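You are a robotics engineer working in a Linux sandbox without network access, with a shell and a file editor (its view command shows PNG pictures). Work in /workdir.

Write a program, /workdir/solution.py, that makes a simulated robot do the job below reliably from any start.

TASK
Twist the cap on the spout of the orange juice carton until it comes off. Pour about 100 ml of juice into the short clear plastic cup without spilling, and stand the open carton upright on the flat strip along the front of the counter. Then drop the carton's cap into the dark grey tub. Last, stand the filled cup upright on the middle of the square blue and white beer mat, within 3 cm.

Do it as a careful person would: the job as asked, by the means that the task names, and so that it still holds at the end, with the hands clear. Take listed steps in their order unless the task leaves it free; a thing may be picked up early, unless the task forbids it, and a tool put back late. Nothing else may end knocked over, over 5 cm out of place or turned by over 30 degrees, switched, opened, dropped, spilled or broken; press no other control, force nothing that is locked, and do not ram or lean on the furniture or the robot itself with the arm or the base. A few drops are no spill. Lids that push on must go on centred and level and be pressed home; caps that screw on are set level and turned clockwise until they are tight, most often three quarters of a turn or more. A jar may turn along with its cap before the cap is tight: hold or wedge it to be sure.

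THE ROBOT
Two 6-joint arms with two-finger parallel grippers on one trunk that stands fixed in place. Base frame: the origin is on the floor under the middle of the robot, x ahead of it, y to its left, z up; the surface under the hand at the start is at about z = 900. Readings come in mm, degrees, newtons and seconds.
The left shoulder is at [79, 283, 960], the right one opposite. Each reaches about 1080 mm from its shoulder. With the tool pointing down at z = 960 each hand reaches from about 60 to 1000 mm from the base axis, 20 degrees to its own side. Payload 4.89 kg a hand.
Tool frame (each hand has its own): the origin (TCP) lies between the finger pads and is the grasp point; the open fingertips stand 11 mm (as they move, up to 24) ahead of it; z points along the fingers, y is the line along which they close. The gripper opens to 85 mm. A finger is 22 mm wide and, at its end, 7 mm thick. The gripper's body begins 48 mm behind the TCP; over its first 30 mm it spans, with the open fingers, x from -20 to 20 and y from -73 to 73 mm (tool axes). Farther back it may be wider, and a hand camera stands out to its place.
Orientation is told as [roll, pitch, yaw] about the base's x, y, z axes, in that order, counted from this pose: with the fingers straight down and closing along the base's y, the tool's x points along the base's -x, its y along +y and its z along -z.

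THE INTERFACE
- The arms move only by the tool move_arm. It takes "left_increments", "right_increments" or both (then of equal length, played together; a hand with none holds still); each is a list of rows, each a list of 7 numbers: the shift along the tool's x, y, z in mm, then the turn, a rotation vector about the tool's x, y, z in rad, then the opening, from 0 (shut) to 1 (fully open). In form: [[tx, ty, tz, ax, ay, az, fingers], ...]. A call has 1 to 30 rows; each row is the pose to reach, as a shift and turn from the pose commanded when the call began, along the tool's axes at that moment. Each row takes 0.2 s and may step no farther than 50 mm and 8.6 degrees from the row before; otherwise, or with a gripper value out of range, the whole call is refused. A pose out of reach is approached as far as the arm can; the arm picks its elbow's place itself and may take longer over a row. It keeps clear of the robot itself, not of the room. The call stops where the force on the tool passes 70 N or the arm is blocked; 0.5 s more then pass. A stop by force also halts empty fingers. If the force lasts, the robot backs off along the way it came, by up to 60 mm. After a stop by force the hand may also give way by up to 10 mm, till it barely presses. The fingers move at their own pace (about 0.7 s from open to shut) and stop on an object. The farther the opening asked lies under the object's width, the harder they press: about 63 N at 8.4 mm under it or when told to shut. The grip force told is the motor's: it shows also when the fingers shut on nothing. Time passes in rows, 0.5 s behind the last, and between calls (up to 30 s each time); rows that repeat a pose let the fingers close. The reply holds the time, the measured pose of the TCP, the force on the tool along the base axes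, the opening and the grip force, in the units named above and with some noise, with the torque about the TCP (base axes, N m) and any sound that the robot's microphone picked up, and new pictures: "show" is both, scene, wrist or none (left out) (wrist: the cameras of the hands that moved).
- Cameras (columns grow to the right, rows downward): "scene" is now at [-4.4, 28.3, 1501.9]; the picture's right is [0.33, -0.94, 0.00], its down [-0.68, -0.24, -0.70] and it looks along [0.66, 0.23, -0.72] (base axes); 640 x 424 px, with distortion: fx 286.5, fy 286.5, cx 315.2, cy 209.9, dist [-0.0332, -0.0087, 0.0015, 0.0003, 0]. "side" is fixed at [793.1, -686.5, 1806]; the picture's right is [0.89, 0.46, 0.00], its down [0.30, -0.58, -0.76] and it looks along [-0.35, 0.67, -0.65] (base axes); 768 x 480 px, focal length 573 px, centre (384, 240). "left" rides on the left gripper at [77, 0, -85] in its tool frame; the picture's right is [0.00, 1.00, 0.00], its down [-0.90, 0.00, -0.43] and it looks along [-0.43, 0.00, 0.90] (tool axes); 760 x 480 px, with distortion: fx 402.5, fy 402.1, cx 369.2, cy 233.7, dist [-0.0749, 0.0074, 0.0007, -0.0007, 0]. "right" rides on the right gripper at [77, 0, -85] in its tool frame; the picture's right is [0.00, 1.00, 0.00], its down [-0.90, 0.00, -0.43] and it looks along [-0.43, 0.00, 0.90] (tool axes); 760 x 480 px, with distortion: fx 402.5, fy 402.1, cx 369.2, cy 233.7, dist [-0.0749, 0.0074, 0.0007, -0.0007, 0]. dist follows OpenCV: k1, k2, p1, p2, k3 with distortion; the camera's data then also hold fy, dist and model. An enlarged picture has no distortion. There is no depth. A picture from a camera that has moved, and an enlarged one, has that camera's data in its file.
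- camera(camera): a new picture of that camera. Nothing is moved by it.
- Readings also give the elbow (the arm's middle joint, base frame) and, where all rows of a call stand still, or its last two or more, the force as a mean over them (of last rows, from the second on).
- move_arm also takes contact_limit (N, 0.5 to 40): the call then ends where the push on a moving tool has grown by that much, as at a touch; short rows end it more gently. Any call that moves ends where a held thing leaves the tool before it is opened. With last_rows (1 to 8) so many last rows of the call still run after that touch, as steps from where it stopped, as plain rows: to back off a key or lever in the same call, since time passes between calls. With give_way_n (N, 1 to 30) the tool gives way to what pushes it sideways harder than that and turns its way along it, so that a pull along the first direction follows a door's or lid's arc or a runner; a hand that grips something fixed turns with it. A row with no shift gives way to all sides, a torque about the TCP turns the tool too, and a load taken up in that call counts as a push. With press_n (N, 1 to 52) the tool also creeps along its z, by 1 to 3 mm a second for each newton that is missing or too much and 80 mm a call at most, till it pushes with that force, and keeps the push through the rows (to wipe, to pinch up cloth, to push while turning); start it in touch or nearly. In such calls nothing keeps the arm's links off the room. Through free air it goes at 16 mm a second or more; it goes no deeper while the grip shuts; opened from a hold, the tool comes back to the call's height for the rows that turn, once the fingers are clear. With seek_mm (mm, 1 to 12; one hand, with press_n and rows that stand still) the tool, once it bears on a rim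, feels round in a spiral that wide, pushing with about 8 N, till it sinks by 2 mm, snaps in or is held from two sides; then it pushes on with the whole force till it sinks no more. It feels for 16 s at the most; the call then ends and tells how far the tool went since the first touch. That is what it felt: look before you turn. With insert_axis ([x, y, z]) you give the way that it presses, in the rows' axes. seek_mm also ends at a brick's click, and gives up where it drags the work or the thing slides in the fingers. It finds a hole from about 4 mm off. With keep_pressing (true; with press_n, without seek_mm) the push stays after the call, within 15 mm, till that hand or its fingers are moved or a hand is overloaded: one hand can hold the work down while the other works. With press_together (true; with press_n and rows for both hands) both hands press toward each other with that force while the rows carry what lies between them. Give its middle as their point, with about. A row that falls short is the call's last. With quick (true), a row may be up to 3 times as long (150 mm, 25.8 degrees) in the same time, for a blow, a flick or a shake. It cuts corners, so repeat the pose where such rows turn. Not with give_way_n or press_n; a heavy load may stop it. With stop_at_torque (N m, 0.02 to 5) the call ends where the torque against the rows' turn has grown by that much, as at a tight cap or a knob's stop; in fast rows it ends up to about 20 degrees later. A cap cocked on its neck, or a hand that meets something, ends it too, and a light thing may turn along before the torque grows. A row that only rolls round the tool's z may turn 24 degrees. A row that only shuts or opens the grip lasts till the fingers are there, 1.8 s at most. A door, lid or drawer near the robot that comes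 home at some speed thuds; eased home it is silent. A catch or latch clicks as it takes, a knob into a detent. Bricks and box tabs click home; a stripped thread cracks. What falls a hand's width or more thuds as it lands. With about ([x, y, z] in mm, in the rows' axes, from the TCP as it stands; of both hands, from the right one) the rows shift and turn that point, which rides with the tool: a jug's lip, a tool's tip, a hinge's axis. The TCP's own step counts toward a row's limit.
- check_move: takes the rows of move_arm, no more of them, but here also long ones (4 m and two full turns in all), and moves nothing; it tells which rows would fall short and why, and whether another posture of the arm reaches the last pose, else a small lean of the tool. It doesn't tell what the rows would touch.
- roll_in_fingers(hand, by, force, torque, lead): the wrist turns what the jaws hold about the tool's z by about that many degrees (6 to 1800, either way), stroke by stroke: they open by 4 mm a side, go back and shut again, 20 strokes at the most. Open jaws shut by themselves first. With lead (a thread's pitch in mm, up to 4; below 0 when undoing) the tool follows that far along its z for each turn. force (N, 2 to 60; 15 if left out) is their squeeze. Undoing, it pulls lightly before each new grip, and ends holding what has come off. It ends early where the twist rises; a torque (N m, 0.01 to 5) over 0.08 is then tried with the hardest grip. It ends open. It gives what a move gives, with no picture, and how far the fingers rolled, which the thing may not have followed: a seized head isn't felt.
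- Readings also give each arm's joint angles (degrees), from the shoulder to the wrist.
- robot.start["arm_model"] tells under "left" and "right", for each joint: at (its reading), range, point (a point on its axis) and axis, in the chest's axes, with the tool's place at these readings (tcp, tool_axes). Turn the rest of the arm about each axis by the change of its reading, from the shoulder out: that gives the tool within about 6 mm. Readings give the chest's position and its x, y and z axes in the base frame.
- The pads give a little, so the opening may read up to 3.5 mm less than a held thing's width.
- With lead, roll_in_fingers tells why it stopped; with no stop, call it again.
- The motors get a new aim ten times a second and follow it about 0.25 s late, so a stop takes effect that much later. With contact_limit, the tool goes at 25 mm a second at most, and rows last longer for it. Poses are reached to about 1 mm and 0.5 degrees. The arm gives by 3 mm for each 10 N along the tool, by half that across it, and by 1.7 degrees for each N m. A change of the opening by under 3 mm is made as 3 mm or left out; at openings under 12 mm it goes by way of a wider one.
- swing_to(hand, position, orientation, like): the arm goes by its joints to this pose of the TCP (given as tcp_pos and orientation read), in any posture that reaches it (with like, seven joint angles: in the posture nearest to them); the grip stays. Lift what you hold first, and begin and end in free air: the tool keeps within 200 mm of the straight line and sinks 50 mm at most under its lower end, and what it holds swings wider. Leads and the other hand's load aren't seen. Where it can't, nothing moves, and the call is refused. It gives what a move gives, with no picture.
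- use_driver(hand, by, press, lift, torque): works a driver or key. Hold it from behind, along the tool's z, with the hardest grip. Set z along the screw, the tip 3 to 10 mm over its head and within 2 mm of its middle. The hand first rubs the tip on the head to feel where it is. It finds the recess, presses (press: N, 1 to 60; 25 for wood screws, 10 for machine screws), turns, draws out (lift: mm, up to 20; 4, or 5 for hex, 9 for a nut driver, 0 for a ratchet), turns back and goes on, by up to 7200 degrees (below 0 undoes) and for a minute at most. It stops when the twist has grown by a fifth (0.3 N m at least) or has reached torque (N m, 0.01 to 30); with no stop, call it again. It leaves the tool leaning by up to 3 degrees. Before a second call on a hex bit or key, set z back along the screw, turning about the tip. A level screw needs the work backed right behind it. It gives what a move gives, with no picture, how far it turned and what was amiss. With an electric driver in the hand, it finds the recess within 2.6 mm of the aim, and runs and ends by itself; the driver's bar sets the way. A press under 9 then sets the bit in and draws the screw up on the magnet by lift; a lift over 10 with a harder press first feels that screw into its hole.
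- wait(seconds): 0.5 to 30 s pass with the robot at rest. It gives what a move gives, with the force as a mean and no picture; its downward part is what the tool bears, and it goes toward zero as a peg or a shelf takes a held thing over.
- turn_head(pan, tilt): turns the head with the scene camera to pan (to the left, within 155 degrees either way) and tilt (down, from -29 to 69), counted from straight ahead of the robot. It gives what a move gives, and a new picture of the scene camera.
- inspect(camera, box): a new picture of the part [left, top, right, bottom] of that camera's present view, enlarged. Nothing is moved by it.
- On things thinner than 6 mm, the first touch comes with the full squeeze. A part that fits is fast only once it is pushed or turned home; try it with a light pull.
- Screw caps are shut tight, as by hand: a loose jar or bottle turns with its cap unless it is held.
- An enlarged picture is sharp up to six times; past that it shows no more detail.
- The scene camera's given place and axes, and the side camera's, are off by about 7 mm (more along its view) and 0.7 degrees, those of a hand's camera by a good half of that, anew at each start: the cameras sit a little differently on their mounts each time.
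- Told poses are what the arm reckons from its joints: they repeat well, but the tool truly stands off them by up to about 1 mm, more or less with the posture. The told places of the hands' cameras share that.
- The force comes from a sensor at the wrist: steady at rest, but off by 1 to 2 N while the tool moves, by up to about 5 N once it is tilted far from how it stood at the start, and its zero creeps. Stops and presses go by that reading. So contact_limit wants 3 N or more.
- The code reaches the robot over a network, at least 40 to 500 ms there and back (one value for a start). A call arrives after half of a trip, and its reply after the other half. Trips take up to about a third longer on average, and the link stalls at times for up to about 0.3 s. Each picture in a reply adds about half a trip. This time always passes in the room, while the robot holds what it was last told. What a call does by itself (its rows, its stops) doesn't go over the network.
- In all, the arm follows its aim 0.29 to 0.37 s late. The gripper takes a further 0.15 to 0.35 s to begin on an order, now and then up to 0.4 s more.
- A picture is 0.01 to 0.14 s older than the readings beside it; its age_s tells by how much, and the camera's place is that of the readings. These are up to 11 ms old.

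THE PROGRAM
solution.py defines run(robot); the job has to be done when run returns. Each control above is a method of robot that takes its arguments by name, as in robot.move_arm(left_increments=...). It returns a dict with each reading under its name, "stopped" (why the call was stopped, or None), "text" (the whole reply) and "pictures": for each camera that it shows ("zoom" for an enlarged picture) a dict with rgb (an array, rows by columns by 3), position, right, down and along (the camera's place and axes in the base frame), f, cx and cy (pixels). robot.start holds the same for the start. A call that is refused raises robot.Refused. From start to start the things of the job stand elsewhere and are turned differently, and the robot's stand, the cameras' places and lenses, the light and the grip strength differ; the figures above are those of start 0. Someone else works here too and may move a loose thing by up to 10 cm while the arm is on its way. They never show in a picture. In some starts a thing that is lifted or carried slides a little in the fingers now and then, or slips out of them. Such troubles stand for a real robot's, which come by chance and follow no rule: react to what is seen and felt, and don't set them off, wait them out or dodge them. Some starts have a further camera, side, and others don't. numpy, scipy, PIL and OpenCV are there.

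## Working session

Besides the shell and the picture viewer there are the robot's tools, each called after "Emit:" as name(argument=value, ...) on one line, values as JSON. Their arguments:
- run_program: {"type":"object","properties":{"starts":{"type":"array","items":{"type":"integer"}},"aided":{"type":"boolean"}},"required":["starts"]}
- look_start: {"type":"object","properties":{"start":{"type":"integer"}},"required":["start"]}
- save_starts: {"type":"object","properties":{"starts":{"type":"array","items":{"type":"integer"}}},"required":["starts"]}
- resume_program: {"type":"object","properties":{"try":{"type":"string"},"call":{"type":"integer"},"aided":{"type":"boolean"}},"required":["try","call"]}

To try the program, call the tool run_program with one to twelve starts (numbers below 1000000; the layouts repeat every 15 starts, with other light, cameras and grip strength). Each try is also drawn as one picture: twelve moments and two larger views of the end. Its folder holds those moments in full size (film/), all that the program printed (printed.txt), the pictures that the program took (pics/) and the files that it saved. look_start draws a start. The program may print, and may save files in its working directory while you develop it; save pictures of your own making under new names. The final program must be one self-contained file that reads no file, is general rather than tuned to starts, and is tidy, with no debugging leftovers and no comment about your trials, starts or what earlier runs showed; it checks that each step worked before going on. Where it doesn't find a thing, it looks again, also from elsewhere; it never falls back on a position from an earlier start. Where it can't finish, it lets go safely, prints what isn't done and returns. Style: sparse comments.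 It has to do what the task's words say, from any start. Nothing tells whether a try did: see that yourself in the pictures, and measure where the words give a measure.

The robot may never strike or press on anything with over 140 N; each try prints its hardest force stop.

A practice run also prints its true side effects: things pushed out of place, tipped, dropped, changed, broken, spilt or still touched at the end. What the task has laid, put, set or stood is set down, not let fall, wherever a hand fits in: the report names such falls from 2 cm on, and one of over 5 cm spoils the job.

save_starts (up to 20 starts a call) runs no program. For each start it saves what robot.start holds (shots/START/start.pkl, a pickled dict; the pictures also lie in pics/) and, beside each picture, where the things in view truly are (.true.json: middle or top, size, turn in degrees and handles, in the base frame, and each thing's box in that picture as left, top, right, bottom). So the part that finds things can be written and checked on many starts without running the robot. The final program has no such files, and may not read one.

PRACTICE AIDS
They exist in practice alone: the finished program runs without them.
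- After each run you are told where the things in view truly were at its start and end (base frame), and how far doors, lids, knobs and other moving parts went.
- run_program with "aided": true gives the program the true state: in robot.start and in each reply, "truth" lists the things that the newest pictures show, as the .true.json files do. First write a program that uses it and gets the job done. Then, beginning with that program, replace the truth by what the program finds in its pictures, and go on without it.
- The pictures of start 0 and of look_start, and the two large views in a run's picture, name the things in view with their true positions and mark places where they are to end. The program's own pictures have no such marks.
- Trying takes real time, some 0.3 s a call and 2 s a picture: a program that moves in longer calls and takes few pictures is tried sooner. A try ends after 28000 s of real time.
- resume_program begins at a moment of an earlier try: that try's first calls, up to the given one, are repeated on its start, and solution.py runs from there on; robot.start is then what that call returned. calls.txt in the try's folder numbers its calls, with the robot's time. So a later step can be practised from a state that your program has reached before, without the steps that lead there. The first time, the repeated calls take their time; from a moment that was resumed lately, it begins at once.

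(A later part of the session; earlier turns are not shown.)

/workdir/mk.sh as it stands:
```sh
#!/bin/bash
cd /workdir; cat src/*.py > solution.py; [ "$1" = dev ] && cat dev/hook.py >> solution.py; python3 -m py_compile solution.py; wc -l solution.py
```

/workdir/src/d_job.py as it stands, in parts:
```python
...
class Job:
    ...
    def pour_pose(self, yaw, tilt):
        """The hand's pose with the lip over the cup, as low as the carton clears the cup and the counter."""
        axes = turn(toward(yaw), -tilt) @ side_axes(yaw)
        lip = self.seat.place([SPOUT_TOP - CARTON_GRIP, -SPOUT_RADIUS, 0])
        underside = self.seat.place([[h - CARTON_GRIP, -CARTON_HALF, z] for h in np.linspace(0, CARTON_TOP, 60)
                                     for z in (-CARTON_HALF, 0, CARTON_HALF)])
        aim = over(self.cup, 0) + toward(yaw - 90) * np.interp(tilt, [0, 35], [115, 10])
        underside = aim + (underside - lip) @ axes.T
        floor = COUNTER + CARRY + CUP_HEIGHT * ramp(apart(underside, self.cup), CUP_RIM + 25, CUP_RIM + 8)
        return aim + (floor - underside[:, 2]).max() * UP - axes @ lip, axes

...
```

View /tmp/env.png

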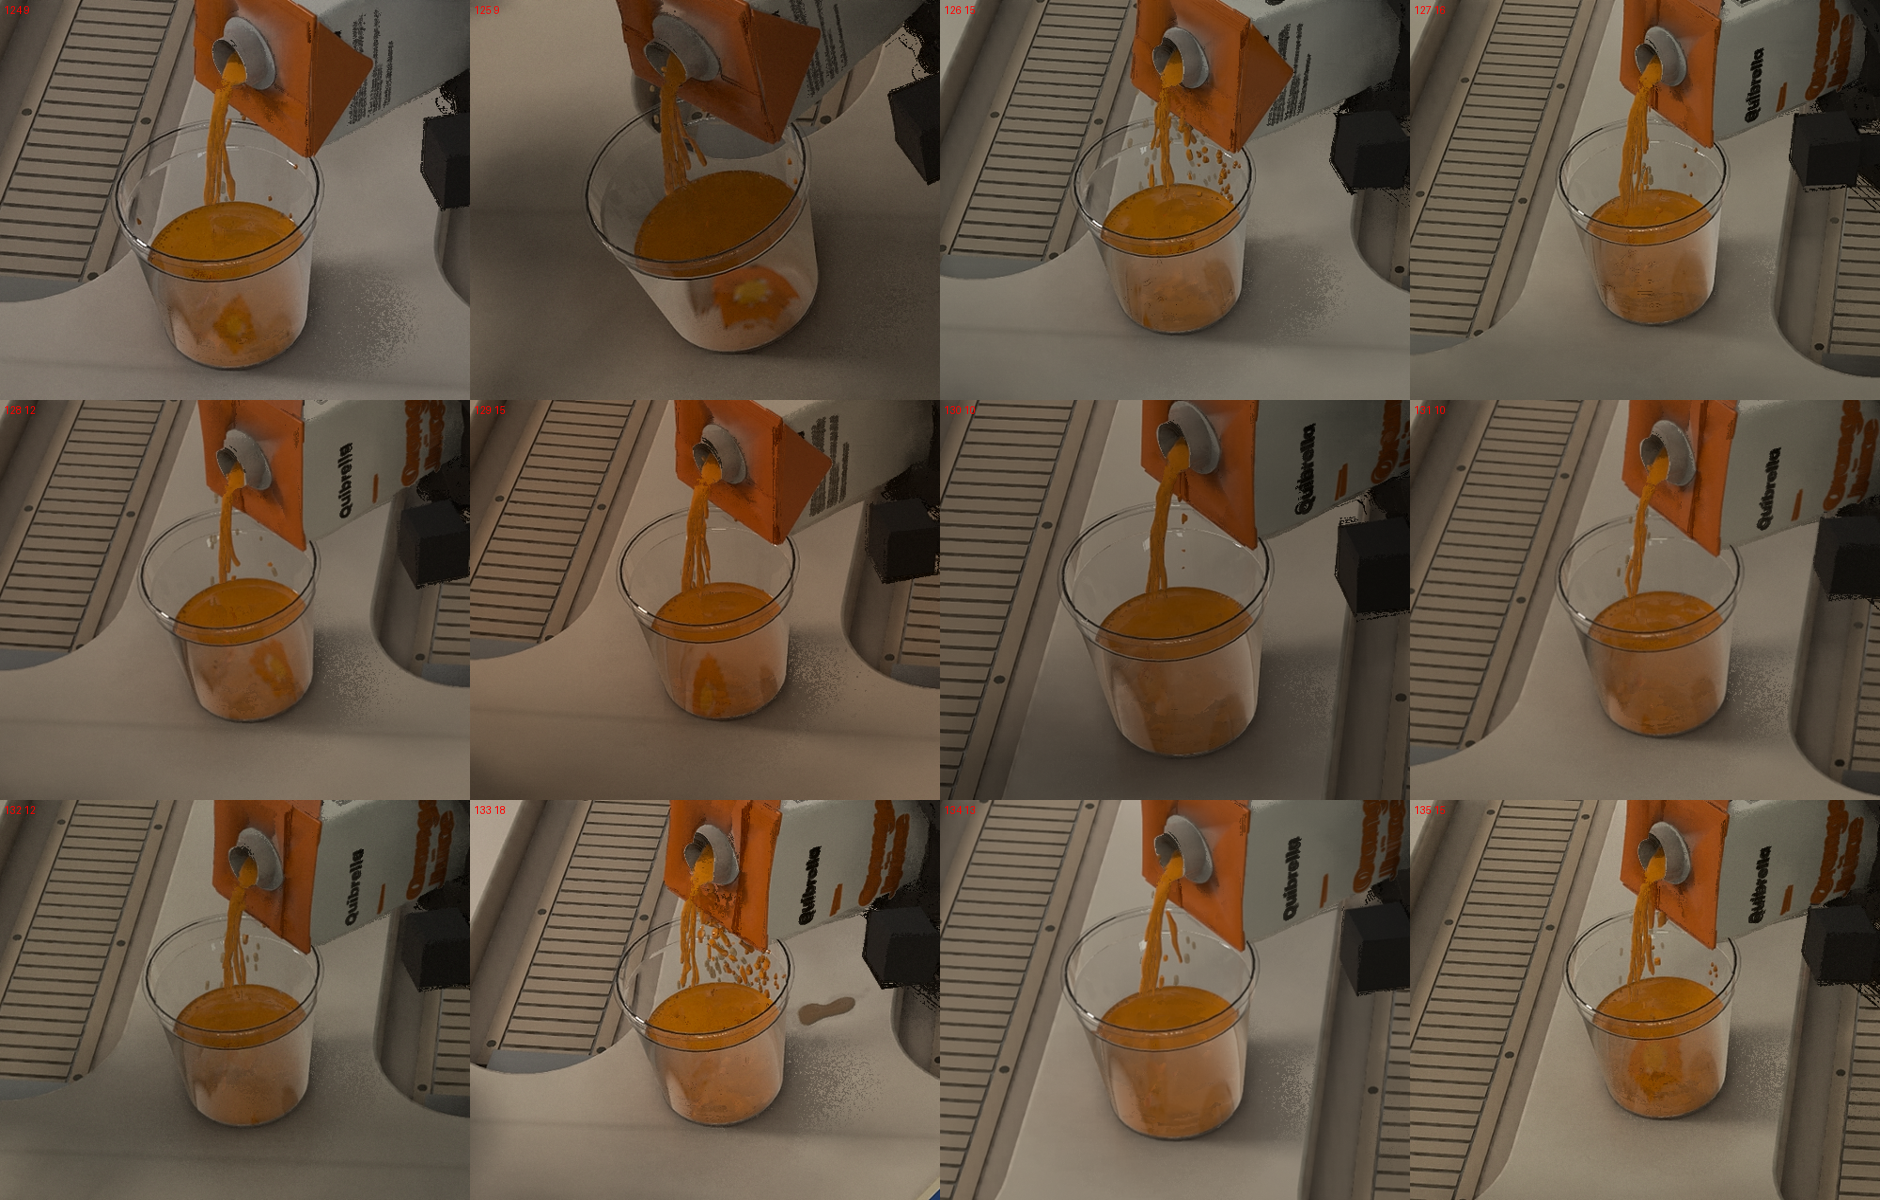

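```bash
cd /workdir; grep -n "def juice_depth" -A48 solution.py; python3 dev/envelope.py 032; cat runs/033_start133/pics/156_zoom.json; grep -n "class View" -A40 solution.py; grep -n "def find_cups" -A45 solution.py
```

```text
425:def juice_depth(view, cup):
426-    """How high the juice stands on the cup's far wall; below 0 while it doesn't cover the floor."""
427-    juice = view.warm(12, 55)
428-    depths = np.arange(-25, CUP_HEIGHT - 10, 0.25)[:, None, None]
429-    outward = toward(bearing(cup - view.eye) + np.arange(-25, 41, 5.0))
430-    wall = over(cup, CUP_FLOOR) + depths * UP + (CUP_FLOOR_RADIUS + CUP_FLARE * depths) * outward
431-    filled = np.cumsum(view.sample(juice, wall) - 0.5, 0)
432-    return float(np.median(depths.ravel()[np.argmax(filled, 0)]))
433-
434-
435-def juice_ml(depth):
436-    depth = max(depth, 0.0)
437-    low, high = CUP_FLOOR_RADIUS, CUP_FLOOR_RADIUS + CUP_FLARE * depth
438-    return math.pi * depth * (low * low + low * high + high * high) / 3000
439-
440-
441-class Seat:
442-    """How the carton sits in the fingers, followed by the print on the face that the hand's camera sees.
443-
444-    Its state is the shift along the tool's x and z and the turn about its y since it was gripped.
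445-    """
446-
447-    def __init__(self, view, tcp, axes):
448-        self.state = np.zeros(3)
449-        eye, rays, marks = self._marks(view, tcp, axes)
450-        points = self._on_face(self.state, eye, rays)
451-        keep = (abs(points[:, 1]) < CARTON_HALF - 4) & (points[:, 0] > 12)
452-        self.points, self.marks = points[keep], marks[keep]
453-        if keep.sum() < 10:
454-            raise Trouble("the carton's print is not to be seen")
455-
456-    @staticmethod
457-    def _marks(view, tcp, axes):
458-        light = np.log(view.grey + 15)
459-        detail = 128 + 250 * (cv2.GaussianBlur(light, (0, 0), 1.0) - cv2.blur(light, (90, 90)))
460-        keys, marks = cv2.SIFT_create(1500).detectAndCompute(np.clip(detail, 0, 255).astype(np.uint8), None)
461-        if not keys:
462-            raise Trouble("the hand's camera shows nothing")
463-        return (view.eye - tcp) @ axes, view.ray([key.pt for key in keys]) @ axes, marks
464-
465-    @staticmethod
466-    def _on_face(state, eye, rays):
467-        pivot = turn([0, 1, 0], state[2])
468-        eye, rays = (eye - [state[0], 0, state[1]]) @ pivot, rays @ pivot
469-        return (eye + rays * (-CARTON_HALF - eye[2]) / np.maximum(rays[:, 2:], 0.05))[:, :2]
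470-
471-    def place(self, points):
472-        """Where points of the carton, as gripped, now lie in the tool's frame."""
473-        x, z, pivot = self.state
{"position": [-3.7, 3.6, 1495.7], "right": [0.0434, -0.9991, 0.0], "down": [-0.7672, -0.0333, -0.6405], "along": [0.6399, 0.0278, -0.7679], "f": 1688.3, "cx": 633.2, "cy": 392.1, "age_s": 0.038}139:class View:
140-    """A picture, white-balanced on the counter, with its camera."""
141-
142-    def __init__(self, picture, shift=0.0):
143-        self.eye = np.array(picture['position'], float) + shift
144-        self.axes = np.array([picture['right'], picture['down'], picture['along']], float)
145-        self.focal = np.array([picture['f'], picture.get('fy', picture['f'])], float)
146-        self.centre = np.array([picture['cx'], picture['cy']], float)
147-        self.dist = np.array(picture.get('dist', np.zeros(5)), float)
148-        rgb = cv2.GaussianBlur(np.asarray(picture['rgb'], np.float32), (0, 0), 0.7)
149-        self.size = np.array(rgb.shape[1::-1])
150-        some = rgb[::4, ::4].reshape(-1, 3)
151-        top = some.max(1)
152-        pale = some[(top - some.min(1) < 0.38 * top) & (top > 50) & (top < 245)]
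153-        if len(pale) > 100:
154-            rgb = rgb / np.median(pale / pale.mean(1, keepdims=True), 0)
155-        self.white = float(np.median(pale)) if len(pale) > 100 else 120.0
156-        self.rgb = rgb
157-        self.grey = rgb.mean(2)
158-        self.hue, self.sat, self.val = cv2.split(cv2.cvtColor(rgb, cv2.COLOR_RGB2HSV))
159-
160-    def _distort(self, n):
161-        x, y = n[..., 0], n[..., 1]
162-        k1, k2, p1, p2, k3 = self.dist
163-        r2 = np.minimum(x * x + y * y, 2.5)
164-        s = 1 + r2 * (k1 + r2 * (k2 + r2 * k3))
165-        return np.stack([x * s + 2 * p1 * x * y + p2 * (r2 + 2 * x * x),
166-                         y * s + p1 * (r2 + 2 * y * y) + 2 * p2 * x * y], -1)
167-
168-    def pixel(self, points):
169-        q = (np.asarray(points, float) - self.eye) @ self.axes.T
170-        n = np.clip(q[..., :2] / np.maximum(q[..., 2:], 1e-3), -8, 8)
171-        return self._distort(n) * self.focal + self.centre
172-
173-    def ray(self, pixels):
174-        want = (np.asarray(pixels, float) - self.centre) / self.focal
175-        n = want.copy()
176-        for _ in range(8):
177-            n += want - self._distort(n)
178-        return unit(np.concatenate([n, np.ones_like(n[..., :1])], -1) @ self.axes)
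179-
404:def find_cups(view, place, reach, least=0.35):
405-    """Places near a given one that may be the middle of the cup's rim, with their scores, the best first."""
406-    points = grid(*around(place, reach + CUP_RIM + 10), 1.0, CUP_HEIGHT)
407-    near = np.abs(points - over(place, CUP_HEIGHT)).max(-1) < reach
408-    return list(peaks(rim_scores(view, points) * near, points, 3, least))
409-
410-
411-def fit_rim(views, place, reach, lowest=-12.0, highest=7.0):
412-    """The middle of the cup's rim, where close views agree on it; the cup's foot is between those heights."""
413-    found = []
414-    for height in CUP_HEIGHT + np.arange(lowest, highest, 1.5):
415-        points = grid(*around(place, reach + CUP_RIM + 10), 1.0, height)
416-        scores = np.array([rim_scores(view, points) for view in views])
417-        found.append(peak((scores.mean(0) + scores.min(0)) / 2, points))
418-    places, scores = zip(*found)
419-    if max(scores) < 0.28:
420-        return None
421-    best = places[np.argmax(scores)]
422-    return np.average(places, 0, np.maximum(np.array(scores) - 0.85 * max(scores), 0) * (apart(places, best) < 12))
423-
424-
425-def juice_depth(view, cup):
426-    """How high the juice stands on the cup's far wall; below 0 while it doesn't cover the floor."""
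427-    juice = view.warm(12, 55)
428-    depths = np.arange(-25, CUP_HEIGHT - 10, 0.25)[:, None, None]
429-    outward = toward(bearing(cup - view.eye) + np.arange(-25, 41, 5.0))
430-    wall = over(cup, CUP_FLOOR) + depths * UP + (CUP_FLOOR_RADIUS + CUP_FLARE * depths) * outward
431-    filled = np.cumsum(view.sample(juice, wall) - 0.5, 0)
432-    return float(np.median(depths.ravel()[np.argmax(filled, 0)]))
433-
434-
435-def juice_ml(depth):
436-    depth = max(depth, 0.0)
437-    low, high = CUP_FLOOR_RADIUS, CUP_FLOOR_RADIUS + CUP_FLARE * depth
438-    return math.pi * depth * (low * low + low * high + high * high) / 3000
439-
440-
441-class Seat:
442-    """How the carton sits in the fingers, followed by the print on the face that the hand's camera sees.
443-
444-    Its state is the shift along the tool's x and z and the turn about its y since it was gripped.
445-    """
446-
447-    def __init__(self, view, tcp, axes):
448-        self.state = np.zeros(3)
449-        eye, rays, marks = self._marks(view, tcp, axes)
```

View /tmp/env.png

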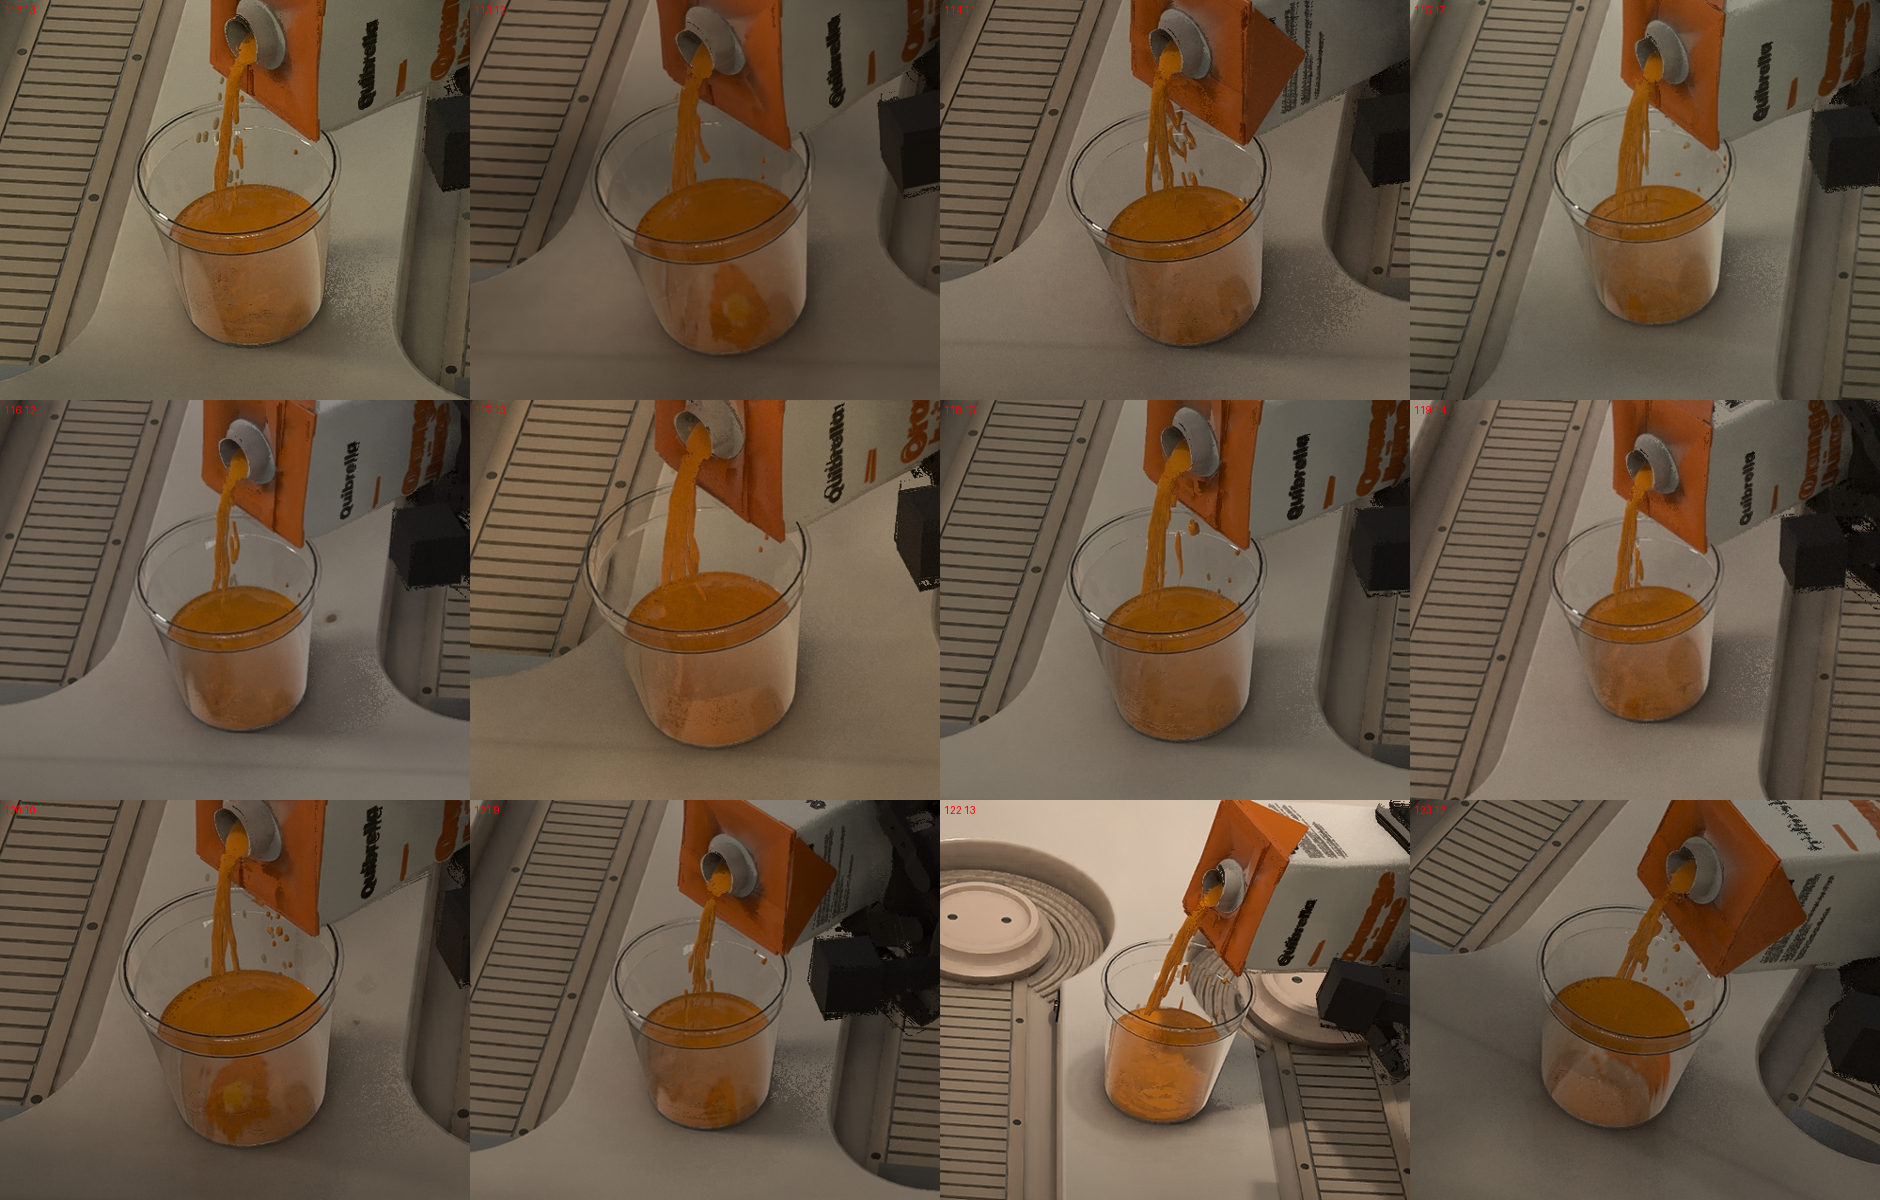

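```bash
cd /workdir; cp solution.py dev/solution_033.py; sed -i 's/np.interp(tilt, \[0, 35\], \[115, 10\])/np.interp(tilt, [0, 35], [115, 2])/' src/d_job.py; ./mk.sh; diff dev/solution_033.py solution.py
```

```text
1630 solution.py
1377c1377
<         aim = over(self.cup, 0) + toward(yaw - 90) * np.interp(tilt, [0, 35], [115, 10])
---
>         aim = over(self.cup, 0) + toward(yaw - 90) * np.interp(tilt, [0, 35], [115, 2])
```

Emit:
run_program(starts=[136,137,138,139,140,141,143,145,146,148,150,163])

```text
start 136: the program ran to its end; ended at 329 s after 181 calls; force stops 0; side effects: none; picture: runs/034_start136/film.png
truly, at the start (base frame, mm): juice carton middle [483.0, 145.0, 1016.0], turned 53.0 degrees; plastic cup middle [994.0, 248.0, 933.0], turned -90.0 degrees; counter front strip top [410.0, -300.0, 900.0], turned -90.0 degrees; lid middle [483.0, 145.0, 1131.0], turned 53.0 degrees; scrap tub middle [375.0, 563.0, 938.0], turned -152.0 degrees; beer mat middle [328.0, -134.0, 901.0], turned -124.0 degrees; crown cap middle [392.0, 552.0, 907.0], turned -152.0 degrees; crown cap middle [357.0, 554.0, 907.0], turned -152.0 degrees; crown cap middle [376.0, 583.0, 907.0], turned -152.0 degrees; small block middle [666.0, 460.0, 922.0], turned -76.0 degrees
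truly, at the end (base frame, mm): juice carton middle [442.0, -341.0, 1016.0], turned -28.0 degrees; plastic cup middle [329.0, -132.0, 940.0], turned -142.0 degrees; counter front strip top [410.0, -300.0, 900.0], turned -90.0 degrees; lid middle [373.0, 562.0, 916.0], turned -76.0 degrees; scrap tub middle [375.0, 563.0, 938.0], turned -152.0 degrees; beer mat middle [328.0, -134.0, 901.0], turned -124.0 degrees; small block middle [666.0, 460.0, 922.0], turned -76.0 degrees; sugar syrup pump middle [822.0, 800.0, 1115.0], slid to -0.0 (shut 0.0, open 13.0)
truly, parts that move: sugar syrup pump slides from 0 (shut) to 13 (open) mm: -0 at the start, -0 to -0 on the way, -0 at the end; second lane key slides from 0 (shut) to 5 (open) mm: -0 at the start, -0 to -0 on the way, -0 at the end; first lane key slides from 0 (shut) to 5 (open) mm: -0 at the start, -0 to -0 on the way, -0 at the end; third lane key slides from 0 (shut) to 5 (open) mm: -0 at the start, -0 to -0 on the way, -0 at the end; first cup carrier slides from 0 (shut) to 395 (open) mm: 0 at the start, 0 to 0 on the way, -0 at the end; second cup carrier slides from 0 (shut) to 368 (open) mm: 0 at the start, 0 to 0 on the way, 0 at the end; third cup carrier slides from 0 (shut) to 318 (open) mm: 0 at the start, 0 to 0 on the way, 0 at the end; main switch turns from 0 (shut) to 90 (open) degrees: 0 at the start, 0 to 0 on the way, 0 at the end
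Poured about 96 ml.
The cup stands 5 mm from the middle of the mat.
Done.

start 137: the program ran to its end; ended at 507 s after 231 calls; force stops 0; side effects: none; picture: runs/034_start137/film.png
truly, at the start (base frame, mm): juice carton middle [388.0, 111.0, 1016.0], turned 174.0 degrees; plastic cup middle [944.0, 198.0, 933.0], turned -90.0 degrees; counter front strip top [360.0, -350.0, 900.0], turned -90.0 degrees; lid middle [388.0, 111.0, 1131.0], turned 174.0 degrees; scrap tub middle [396.0, 241.0, 938.0], turned 123.0 degrees; beer mat middle [370.0, -105.0, 901.0], turned -177.0 degrees; small block middle [500.0, 410.0, 922.0], turned -76.0 degrees; crown cap middle [416.0, 242.0, 907.0], turned 123.0 degrees; crown cap middle [385.0, 258.0, 907.0], turned 123.0 degrees; crown cap middle [387.0, 223.0, 907.0], turned 123.0 degrees
truly, at the end (base frame, mm): juice carton middle [401.0, -583.0, 1016.0], turned 25.0 degrees; plastic cup middle [368.0, -110.0, 940.0], turned -145.0 degrees; counter front strip top [360.0, -350.0, 900.0], turned -90.0 degrees; lid middle [394.0, 242.0, 916.0], turned -1.0 degrees; scrap tub middle [396.0, 241.0, 938.0], turned 123.0 degrees; beer mat middle [370.0, -105.0, 901.0], turned -177.0 degrees; small block middle [500.0, 410.0, 922.0], turned -76.0 degrees; sugar syrup pump middle [772.0, 750.0, 1115.0], slid to -0.0 (shut 0.0, open 13.0); crown cap middle [416.0, 242.0, 907.0], turned 123.0 degrees; sugar syrup bottle middle [790.0, 750.0, 992.0], turned -90.0 degrees
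truly, parts that move: sugar syrup pump slides from 0 (shut) to 13 (open) mm: -0 at the start, -0 to -0 on the way, -0 at the end; second lane key slides from 0 (shut) to 5 (open) mm: -0 at the start, -0 to -0 on the way, -0 at the end; first lane key slides from 0 (shut) to 5 (open) mm: -0 at the start, -0 to -0 on the way, -0 at the end; third lane key slides from 0 (shut) to 5 (open) mm: -0 at the start, -0 to -0 on the way, -0 at the end; first cup carrier slides from 0 (shut) to 395 (open) mm: 0 at the start, 0 to 0 on the way, 0 at the end; second cup carrier slides from 0 (shut) to 368 (open) mm: 0 at the start, 0 to 0 on the way, 0 at the end; third cup carrier slides from 0 (shut) to 318 (open) mm: 0 at the start, 0 to 0 on the way, 0 at the end; fourth cup carrier slides from 0 (shut) to 319 (open) mm: 0 at the start, 0 to 0 on the way, 0 at the end
Trying to pour the juice: the carton has slid in the fingers.
Trying to pour the juice: the cup has been moved.
Poured about 94 ml.
The cup stands 6 mm from the middle of the mat.
Done.

start 138: the program ran to its end; ended at 375 s after 186 calls; force stops 0; side effects: none; picture: runs/034_start138/film.png
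truly, at the start (base frame, mm): juice carton middle [536.0, 209.0, 1016.0], turned 36.0 degrees; plastic cup middle [994.0, 298.0, 933.0], turned -90.0 degrees; counter front strip top [410.0, -250.0, 900.0], turned -90.0 degrees; lid middle [536.0, 209.0, 1131.0], turned 36.0 degrees; scrap tub middle [431.0, 561.0, 938.0], turned 120.0 degrees; beer mat middle [441.0, -160.0, 901.0], turned -56.0 degrees; crown cap middle [421.0, 544.0, 907.0], turned 120.0 degrees; crown cap middle [451.0, 561.0, 907.0], turned 120.0 degrees
truly, at the end (base frame, mm): juice carton middle [440.0, -360.0, 1016.0], turned -31.0 degrees; plastic cup middle [440.0, -162.0, 940.0], turned -138.0 degrees; counter front strip top [410.0, -250.0, 900.0], turned -90.0 degrees; lid middle [428.0, 560.0, 916.0], turned -60.0 degrees; scrap tub middle [431.0, 561.0, 938.0], turned 120.0 degrees; beer mat middle [441.0, -160.0, 901.0], turned -56.0 degrees; small block middle [610.0, 566.0, 922.0], turned -76.0 degrees
truly, parts that move: second lane key slides from 0 (shut) to 5 (open) mm: -0 at the start, -0 to -0 on the way, -0 at the end; first lane key slides from 0 (shut) to 5 (open) mm: -0 at the start, -0 to -0 on the way, -0 at the end; third lane key slides from 0 (shut) to 5 (open) mm: -0 at the start, -0 to -0 on the way, -0 at the end; first cup carrier slides from 0 (shut) to 395 (open) mm: 0 at the start, 0 to 0 on the way, 0 at the end; second cup carrier slides from 0 (shut) to 368 (open) mm: 0 at the start, 0 to 0 on the way, 0 at the end; third cup carrier slides from 0 (shut) to 318 (open) mm: 0 at the start, 0 to 0 on the way, 0 at the end; main switch turns from 0 (shut) to 90 (open) degrees: 0 at the start, 0 to 0 on the way, 0 at the end; fourth lane key slides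 from 0 (shut) to 5 (open) mm: -0 at the start, -0 to -0 on the way, -0 at the end
Poured about 97 ml.
The cup stands 5 mm from the middle of the mat.
Done.

start 139: the program ran to its end; ended at 360 s after 180 calls; force stops 0; side effects: none; picture: runs/034_start139/film.png
truly, at the start (base frame, mm): juice carton middle [515.0, 163.0, 1016.0], turned 39.0 degrees; plastic cup middle [994.0, 248.0, 933.0], turned -90.0 degrees; counter front strip top [410.0, -300.0, 900.0], turned -90.0 degrees; lid middle [515.0, 163.0, 1131.0], turned 39.0 degrees; scrap tub middle [504.0, 504.0, 938.0], turned -15.0 degrees; beer mat middle [434.0, -129.0, 901.0], turned -80.0 degrees
truly, at the end (base frame, mm): juice carton middle [441.0, -360.0, 1016.0], turned -31.0 degrees; plastic cup middle [430.0, -128.0, 940.0], turned -134.0 degrees; counter front strip top [410.0, -300.0, 900.0], turned -90.0 degrees; lid middle [518.0, 486.0, 914.0], turned -29.0 degrees; scrap tub middle [504.0, 504.0, 938.0], turned -15.0 degrees; beer mat middle [434.0, -129.0, 901.0], turned -80.0 degrees; small block middle [610.0, 530.0, 922.0], turned -76.0 degrees; sugar syrup pump middle [822.0, 800.0, 1115.0], slid to -0.0 (shut 0.0, open 13.0)
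truly, parts that move: sugar syrup pump slides from 0 (shut) to 13 (open) mm: -0 at the start, -0 to -0 on the way, -0 at the end; second lane key slides from 0 (shut) to 5 (open) mm: -0 at the start, -0 to -0 on the way, -0 at the end; first lane key slides from 0 (shut) to 5 (open) mm: -0 at the start, -0 to -0 on the way, -0 at the end; third lane key slides from 0 (shut) to 5 (open) mm: -0 at the start, -0 to -0 on the way, -0 at the end; first cup carrier slides from 0 (shut) to 395 (open) mm: 0 at the start, 0 to 0 on the way, 0 at the end; second cup carrier slides from 0 (shut) to 368 (open) mm: 0 at the start, 0 to 0 on the way, 0 at the end; third cup carrier slides from 0 (shut) to 318 (open) mm: 0 at the start, 0 to 0 on the way, 0 at the end; main switch turns from 0 (shut) to 90 (open) degrees: 0 at the start, 0 to 0 on the way, 0 at the end
Poured about 101 ml.
The cup stands 7 mm from the middle of the mat.
Done.

start 140: the program ran to its end; ended at 364 s after 202 calls; force stops 0; side effects: none; picture: runs/034_start140/film.png
truly, at the start (base frame, mm): juice carton middle [463.0, 182.0, 1016.0], turned 97.0 degrees; plastic cup middle [944.0, 248.0, 933.0], turned -90.0 degrees; counter front strip top [360.0, -300.0, 900.0], turned -90.0 degrees; lid middle [463.0, 182.0, 1131.0], turned 97.0 degrees; scrap tub middle [366.0, 571.0, 938.0], turned 116.0 degrees; beer mat middle [400.0, -84.0, 901.0], turned 36.0 degrees
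truly, at the end (base frame, mm): juice carton middle [380.0, -220.0, 1016.0], turned -8.0 degrees; plastic cup middle [399.0, -84.0, 940.0], turned -135.0 degrees; counter front strip top [360.0, -300.0, 900.0], turned -90.0 degrees; lid middle [350.0, 590.0, 916.0], turned -83.0 degrees; scrap tub middle [366.0, 571.0, 938.0], turned 116.0 degrees; beer mat middle [400.0, -84.0, 901.0], turned 36.0 degrees; small block middle [596.0, 460.0, 922.0], turned -76.0 degrees; sugar syrup pump middle [772.0, 800.0, 1115.0], slid to -0.0 (shut 0.0, open 13.0)
truly, parts that move: sugar syrup pump slides from 0 (shut) to 13 (open) mm: -0 at the start, -0 to -0 on the way, -0 at the end; first lane key slides from 0 (shut) to 5 (open) mm: -0 at the start, -0 to -0 on the way, -0 at the end; second lane key slides from 0 (shut) to 5 (open) mm: -0 at the start, -0 to -0 on the way, -0 at the end; third lane key slides from 0 (shut) to 5 (open) mm: -0 at the start, -0 to -0 on the way, -0 at the end; first cup carrier slides from 0 (shut) to 395 (open) mm: 0 at the start, 0 to 0 on the way, -0 at the end; second cup carrier slides from 0 (shut) to 368 (open) mm: 0 at the start, 0 to 0 on the way, 0 at the end; third cup carrier slides from 0 (shut) to 318 (open) mm: 0 at the start, 0 to 0 on the way, 0 at the end; fourth cup carrier slides from 0 (shut) to 319 (open) mm: 0 at the start, 0 to 0 on the way, 0 at the end
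Poured about 96 ml.
The cup stands 5 mm from the middle of the mat.
Done.

start 141: the program ran to its end; ended at 394 s after 174 calls; force stops 0; side effects: none; picture: runs/034_start141/film.png
truly, at the start (base frame, mm): juice carton middle [464.0, 202.0, 1016.0], turned 64.0 degrees; plastic cup middle [994.0, 248.0, 933.0], turned -90.0 degrees; counter front strip top [410.0, -300.0, 900.0], turned -90.0 degrees; lid middle [464.0, 202.0, 1131.0], turned 64.0 degrees; scrap tub middle [357.0, 428.0, 938.0], turned 88.0 degrees; beer mat middle [383.0, -82.0, 901.0], turned 168.0 degrees; small block middle [495.0, 460.0, 922.0], turned -76.0 degrees; crown cap middle [374.0, 418.0, 907.0], turned 88.0 degrees; crown cap middle [339.0, 418.0, 907.0], turned 88.0 degrees; crown cap middle [358.0, 448.0, 907.0], turned 88.0 degrees
truly, at the end (base frame, mm): juice carton middle [423.0, -299.0, 1016.0], turned -22.0 degrees; plastic cup middle [382.0, -80.0, 940.0], turned -137.0 degrees; counter front strip top [410.0, -300.0, 900.0], turned -90.0 degrees; lid middle [353.0, 427.0, 916.0], turned -81.0 degrees; scrap tub middle [357.0, 428.0, 938.0], turned 88.0 degrees; beer mat middle [383.0, -82.0, 901.0], turned 168.0 degrees; small block middle [495.0, 460.0, 922.0], turned -76.0 degrees; crown cap middle [358.0, 448.0, 907.0], turned 88.0 degrees; sugar syrup pump middle [822.0, 800.0, 1115.0], slid to -0.0 (shut 0.0, open 13.0)
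truly, parts that move: sugar syrup pump slides from 0 (shut) to 13 (open) mm: -0 at the start, -0 to -0 on the way, -0 at the end; second lane key slides from 0 (shut) to 5 (open) mm: -0 at the start, -0 to -0 on the way, -0 at the end; first lane key slides from 0 (shut) to 5 (open) mm: -0 at the start, -0 to -0 on the way, -0 at the end; third lane key slides from 0 (shut) to 5 (open) mm: -0 at the start, -0 to -0 on the way, -0 at the end; first cup carrier slides from 0 (shut) to 395 (open) mm: 0 at the start, 0 to 0 on the way, 0 at the end; second cup carrier slides from 0 (shut) to 368 (open) mm: 0 at the start, 0 to 0 on the way, 0 at the end; third cup carrier slides from 0 (shut) to 318 (open) mm: 0 at the start, 0 to 0 on the way, 0 at the end; main switch turns from 0 (shut) to 90 (open) degrees: 0 at the start, 0 to 0 on the way, 0 at the end
Poured about 103 ml.
The cup stands 6 mm from the middle of the mat.
Done.

start 143: the program ran to its end; ended at 326 s after 184 calls; force stops 0; side effects: none; picture: runs/034_start143/film.png
truly, at the start (base frame, mm): juice carton middle [522.0, 181.0, 1016.0], turned -22.0 degrees; plastic cup middle [994.0, 298.0, 933.0], turned -90.0 degrees; counter front strip top [410.0, -250.0, 900.0], turned -90.0 degrees; lid middle [522.0, 181.0, 1131.0], turned -22.0 degrees; scrap tub middle [417.0, 348.0, 938.0], turned 62.0 degrees; beer mat middle [361.0, 140.0, 901.0], turned 34.0 degrees; crown cap middle [428.0, 331.0, 907.0], turned 62.0 degrees; crown cap middle [397.0, 347.0, 907.0], turned 62.0 degrees; crown cap middle [426.0, 366.0, 907.0], turned 62.0 degrees
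truly, at the end (base frame, mm): juice carton middle [458.0, -357.0, 1016.0], turned -122.0 degrees; plastic cup middle [363.0, 148.0, 940.0], turned -66.0 degrees; counter front strip top [410.0, -250.0, 900.0], turned -90.0 degrees; lid middle [415.0, 349.0, 916.0], turned 171.0 degrees; scrap tub middle [417.0, 348.0, 938.0], turned 62.0 degrees; beer mat middle [361.0, 140.0, 901.0], turned 34.0 degrees; small block middle [492.0, 510.0, 922.0], turned -76.0 degrees; crown cap middle [426.0, 366.0, 907.0], turned 62.0 degrees; crown cap middle [428.0, 331.0, 907.0], turned 62.0 degrees; crown cap middle [397.0, 347.0, 907.0], turned 62.0 degrees
truly, parts that move: second lane key slides from 0 (shut) to 5 (open) mm: -0 at the start, -0 to -0 on the way, -0 at the end; first lane key slides from 0 (shut) to 5 (open) mm: -0 at the start, -0 to -0 on the way, -0 at the end; third lane key slides from 0 (shut) to 5 (open) mm: -0 at the start, -0 to -0 on the way, -0 at the end; first cup carrier slides from 0 (shut) to 395 (open) mm: 0 at the start, 0 to 0 on the way, -0 at the end; second cup carrier slides from 0 (shut) to 368 (open) mm: 0 at the start, 0 to 0 on the way, 0 at the end; third cup carrier slides from 0 (shut) to 318 (open) mm: 0 at the start, 0 to 0 on the way, 0 at the end; sugar syrup pump slides from 0 (shut) to 13 (open) mm: -0 at the start, -0 to -0 on the way, -0 at the end; fourth lane key slides from 0 (shut) to 5 (open) mm: -0 at the start, -0 to -0 on the way, -0 at the end
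Poured about 94 ml.
The cup stands 8 mm from the middle of the mat.
Done.

start 145: the program ran to its end; ended at 382 s after 184 calls; force stops 0; side effects: none; picture: runs/034_start145/film.png
truly, at the start (base frame, mm): juice carton middle [441.0, 220.0, 1016.0], turned -58.0 degrees; plastic cup middle [944.0, 248.0, 933.0], turned -90.0 degrees; counter front strip top [360.0, -300.0, 900.0], turned -90.0 degrees; lid middle [441.0, 220.0, 1131.0], turned -58.0 degrees; scrap tub middle [427.0, 507.0, 938.0], turned -7.0 degrees; beer mat middle [434.0, 80.0, 901.0], turned -88.0 degrees
truly, at the end (base frame, mm): juice carton middle [341.0, 280.0, 1016.0], turned -22.0 degrees; plastic cup middle [435.0, 84.0, 940.0], turned -96.0 degrees; counter front strip top [360.0, -300.0, 900.0], turned -90.0 degrees; lid middle [426.0, 506.0, 916.0], turned -169.0 degrees; scrap tub middle [427.0, 507.0, 938.0], turned -7.0 degrees; beer mat middle [434.0, 80.0, 901.0], turned -88.0 degrees; crown cap middle [447.0, 505.0, 907.0], turned -7.0 degrees; crown cap middle [415.0, 491.0, 907.0], turned -7.0 degrees; crown cap middle [419.0, 525.0, 907.0], turned -7.0 degrees; small block middle [656.0, 460.0, 922.0], turned -76.0 degrees
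truly, parts that move: sugar syrup pump slides from 0 (shut) to 13 (open) mm: -0 at the start, -0 to -0 on the way, -0 at the end; first lane key slides from 0 (shut) to 5 (open) mm: -0 at the start, -0 to -0 on the way, -0 at the end; second lane key slides from 0 (shut) to 5 (open) mm: -0 at the start, -0 to -0 on the way, -0 at the end; third lane key slides from 0 (shut) to 5 (open) mm: -0 at the start, -0 to -0 on the way, -0 at the end; first cup carrier slides from 0 (shut) to 395 (open) mm: 0 at the start, 0 to 0 on the way, 0 at the end; second cup carrier slides from 0 (shut) to 368 (open) mm: 0 at the start, 0 to 0 on the way, 0 at the end; third cup carrier slides from 0 (shut) to 318 (open) mm: 0 at the start, 0 to 0 on the way, 0 at the end; main switch turns from 0 (shut) to 90 (open) degrees: 0 at the start, 0 to 0 on the way, 0 at the end
Poured about 92 ml.
The cup stands 6 mm from the middle of the mat.
Done.

start 146: the program ran to its end; ended at 328 s after 178 calls; force stops 0; side effects: none; picture: runs/034_start146/film.png
truly, at the start (base frame, mm): juice carton middle [424.0, 216.0, 1016.0], turned 120.0 degrees; plastic cup middle [994.0, 248.0, 933.0], turned -90.0 degrees; counter front strip top [410.0, -300.0, 900.0], turned -90.0 degrees; lid middle [424.0, 216.0, 1131.0], turned 120.0 degrees; scrap tub middle [357.0, 408.0, 938.0], turned 47.0 degrees; beer mat middle [494.0, -60.0, 901.0], turned -105.0 degrees; crown cap middle [363.0, 389.0, 907.0], turned 47.0 degrees; small block middle [534.0, 460.0, 922.0], turned -76.0 degrees; crown cap middle [371.0, 422.0, 907.0], turned 47.0 degrees; crown cap middle [338.0, 412.0, 907.0], turned 47.0 degrees
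truly, at the end (base frame, mm): juice carton middle [360.0, 199.0, 1016.0], turned 154.0 degrees; plastic cup middle [493.0, -56.0, 940.0], turned -112.0 degrees; counter front strip top [410.0, -300.0, 900.0], turned -90.0 degrees; lid middle [339.0, 401.0, 914.0], turned -31.0 degrees; scrap tub middle [357.0, 408.0, 938.0], turned 47.0 degrees; beer mat middle [494.0, -60.0, 901.0], turned -105.0 degrees; small block middle [534.0, 460.0, 922.0], turned -76.0 degrees; crown cap middle [372.0, 421.0, 907.0], turned 49.0 degrees; crown cap middle [363.0, 389.0, 907.0], turned 47.0 degrees; crown cap middle [337.0, 412.0, 907.0], turned 46.0 degrees
truly, parts that move: sugar syrup pump slides from 0 (shut) to 13 (open) mm: -0 at the start, -0 to -0 on the way, -0 at the end; first lane key slides from 0 (shut) to 5 (open) mm: -0 at the start, -0 to -0 on the way, -0 at the end; second lane key slides from 0 (shut) to 5 (open) mm: -0 at the start, -0 to -0 on the way, -0 at the end; third lane key slides from 0 (shut) to 5 (open) mm: -0 at the start, -0 to -0 on the way, -0 at the end; first cup carrier slides from 0 (shut) to 395 (open) mm: 0 at the start, 0 to 0 on the way, 0 at the end; second cup carrier slides from 0 (shut) to 368 (open) mm: 0 at the start, 0 to 0 on the way, 0 at the end; third cup carrier slides from 0 (shut) to 318 (open) mm: 0 at the start, 0 to 0 on the way, 0 at the end; main switch turns from 0 (shut) to 90 (open) degrees: 0 at the start, 0 to 0 on the way, 0 at the end
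Poured about 97 ml.
The cup stands 5 mm from the middle of the mat.
Done.

start 148: the program ran to its end; ended at 360 s after 181 calls; force stops 0; side effects: none; picture: runs/034_start148/film.png
truly, at the start (base frame, mm): juice carton middle [393.0, 198.0, 1016.0], turned -179.0 degrees; plastic cup middle [994.0, 248.0, 933.0], turned -90.0 degrees; counter front strip top [410.0, -300.0, 900.0], turned -90.0 degrees; lid middle [393.0, 198.0, 1131.0], turned -179.0 degrees; scrap tub middle [499.0, 406.0, 938.0], turned 64.0 degrees; beer mat middle [448.0, 14.0, 901.0], turned -125.0 degrees; crown cap middle [479.0, 405.0, 907.0], turned 64.0 degrees; crown cap middle [510.0, 390.0, 907.0], turned 64.0 degrees
truly, at the end (base frame, mm): juice carton middle [423.0, -201.0, 1016.0], turned 82.0 degrees; plastic cup middle [447.0, 17.0, 940.0], turned -123.0 degrees; counter front strip top [410.0, -300.0, 900.0], turned -90.0 degrees; lid middle [499.0, 407.0, 916.0], turned -29.0 degrees; scrap tub middle [499.0, 406.0, 938.0], turned 64.0 degrees; beer mat middle [448.0, 14.0, 901.0], turned -125.0 degrees; small block middle [610.0, 499.0, 922.0], turned -76.0 degrees; sugar syrup pump middle [822.0, 800.0, 1115.0], slid to -0.0 (shut 0.0, open 13.0)
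truly, parts that move: sugar syrup pump slides from 0 (shut) to 13 (open) mm: -0 at the start, -0 to -0 on the way, -0 at the end; second lane key slides from 0 (shut) to 5 (open) mm: -0 at the start, -0 to -0 on the way, -0 at the end; first lane key slides from 0 (shut) to 5 (open) mm: -0 at the start, -0 to -0 on the way, -0 at the end; third lane key slides from 0 (shut) to 5 (open) mm: -0 at the start, -0 to -0 on the way, -0 at the end; fourth lane key slides from 0 (shut) to 5 (open) mm: -0 at the start, -0 to -0 on the way, -0 at the end; first cup carrier slides from 0 (shut) to 395 (open) mm: 0 at the start, 0 to 0 on the way, 0 at the end; second cup carrier slides from 0 (shut) to 368 (open) mm: 0 at the start, 0 to 0 on the way, 0 at the end; third cup carrier slides from 0 (shut) to 318 (open) mm: 0 at the start, 0 to 0 on the way, 0 at the end
Poured about 101 ml.
The cup stands 4 mm from the middle of the mat.
Done.

start 150: the program ran to its end; ended at 333 s after 182 calls; force stops 0; side effects: none; picture: runs/034_start150/film.png
truly, at the start (base frame, mm): juice carton middle [463.0, 150.0, 1016.0], turned -69.0 degrees; plastic cup middle [944.0, 248.0, 933.0], turned -90.0 degrees; counter front strip top [360.0, -300.0, 900.0], turned -90.0 degrees; lid middle [463.0, 150.0, 1131.0], turned -69.0 degrees; scrap tub middle [303.0, 469.0, 938.0], turned 64.0 degrees; beer mat middle [310.0, -140.0, 901.0], turned 140.0 degrees
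truly, at the end (base frame, mm): juice carton middle [380.0, -616.0, 1016.0], turned -162.0 degrees; plastic cup middle [311.0, -134.0, 940.0], turned -143.0 degrees; counter front strip top [360.0, -300.0, 900.0], turned -90.0 degrees; lid middle [283.0, 454.0, 914.0], turned 178.0 degrees; scrap tub middle [303.0, 469.0, 938.0], turned 64.0 degrees; beer mat middle [310.0, -140.0, 901.0], turned 140.0 degrees; small block middle [560.0, 528.0, 922.0], turned -76.0 degrees; crown cap middle [316.0, 452.0, 907.0], turned 64.0 degrees; crown cap middle [314.0, 489.0, 907.0], turned 66.0 degrees
truly, parts that move: sugar syrup pump slides from 0 (shut) to 13 (open) mm: -0 at the start, -0 to -0 on the way, -0 at the end; second lane key slides from 0 (shut) to 5 (open) mm: -0 at the start, -0 to -0 on the way, -0 at the end; first lane key slides from 0 (shut) to 5 (open) mm: -0 at the start, -0 to -0 on the way, -0 at the end; third lane key slides from 0 (shut) to 5 (open) mm: -0 at the start, -0 to -0 on the way, -0 at the end; first cup carrier slides from 0 (shut) to 395 (open) mm: 0 at the start, 0 to 0 on the way, 0 at the end; second cup carrier slides from 0 (shut) to 368 (open) mm: 0 at the start, 0 to 0 on the way, 0 at the end; third cup carrier slides from 0 (shut) to 318 (open) mm: 0 at the start, 0 to 0 on the way, 0 at the end; fourth lane key slides from 0 (shut) to 5 (open) mm: -0 at the start, -0 to -0 on the way, -0 at the end
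Poured about 95 ml.
The cup stands 8 mm from the middle of the mat.
Done.

start 163: the program ran to its end; ended at 402 s after 179 calls; force stops 0; side effects: none; picture: runs/034_start163/film.png
truly, at the start (base frame, mm): juice carton middle [393.0, 198.0, 1016.0], turned -179.0 degrees; plastic cup middle [994.0, 248.0, 933.0], turned -90.0 degrees; counter front strip top [410.0, -300.0, 900.0], turned -90.0 degrees; lid middle [393.0, 198.0, 1131.0], turned -179.0 degrees; scrap tub middle [499.0, 406.0, 938.0], turned 64.0 degrees; beer mat middle [448.0, 14.0, 901.0], turned -125.0 degrees
truly, at the end (base frame, mm): juice carton middle [398.0, -199.0, 1016.0], turned 83.0 degrees; plastic cup middle [447.0, 14.0, 940.0], turned -124.0 degrees; counter front strip top [410.0, -300.0, 900.0], turned -90.0 degrees; lid middle [499.0, 406.0, 916.0], turned -34.0 degrees; scrap tub middle [499.0, 406.0, 938.0], turned 64.0 degrees; beer mat middle [448.0, 14.0, 901.0], turned -125.0 degrees; small block middle [610.0, 499.0, 922.0], turned -76.0 degrees; sugar syrup pump middle [822.0, 800.0, 1115.0], slid to -0.0 (shut 0.0, open 13.0)
truly, parts that move: sugar syrup pump slides from 0 (shut) to 13 (open) mm: -0 at the start, -0 to -0 on the way, -0 at the end; second lane key slides from 0 (shut) to 5 (open) mm: -0 at the start, -0 to -0 on the way, -0 at the end; first lane key slides from 0 (shut) to 5 (open) mm: -0 at the start, -0 to -0 on the way, -0 at the end; third lane key slides from 0 (shut) to 5 (open) mm: -0 at the start, -0 to -0 on the way, -0 at the end; fourth lane key slides from 0 (shut) to 5 (open) mm: -0 at the start, -0 to -0 on the way, -0 at the end; first cup carrier slides from 0 (shut) to 395 (open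) mm: 0 at the start, 0 to 0 on the way, 0 at the end; second cup carrier slides from 0 (shut) to 368 (open) mm: 0 at the start, 0 to 0 on the way, 0 at the end; third cup carrier slides from 0 (shut) to 318 (open) mm: 0 at the start, 0 to 0 on the way, 0 at the end
Poured about 92 ml.
The cup stands 3 mm from the middle of the mat.
Done.
```

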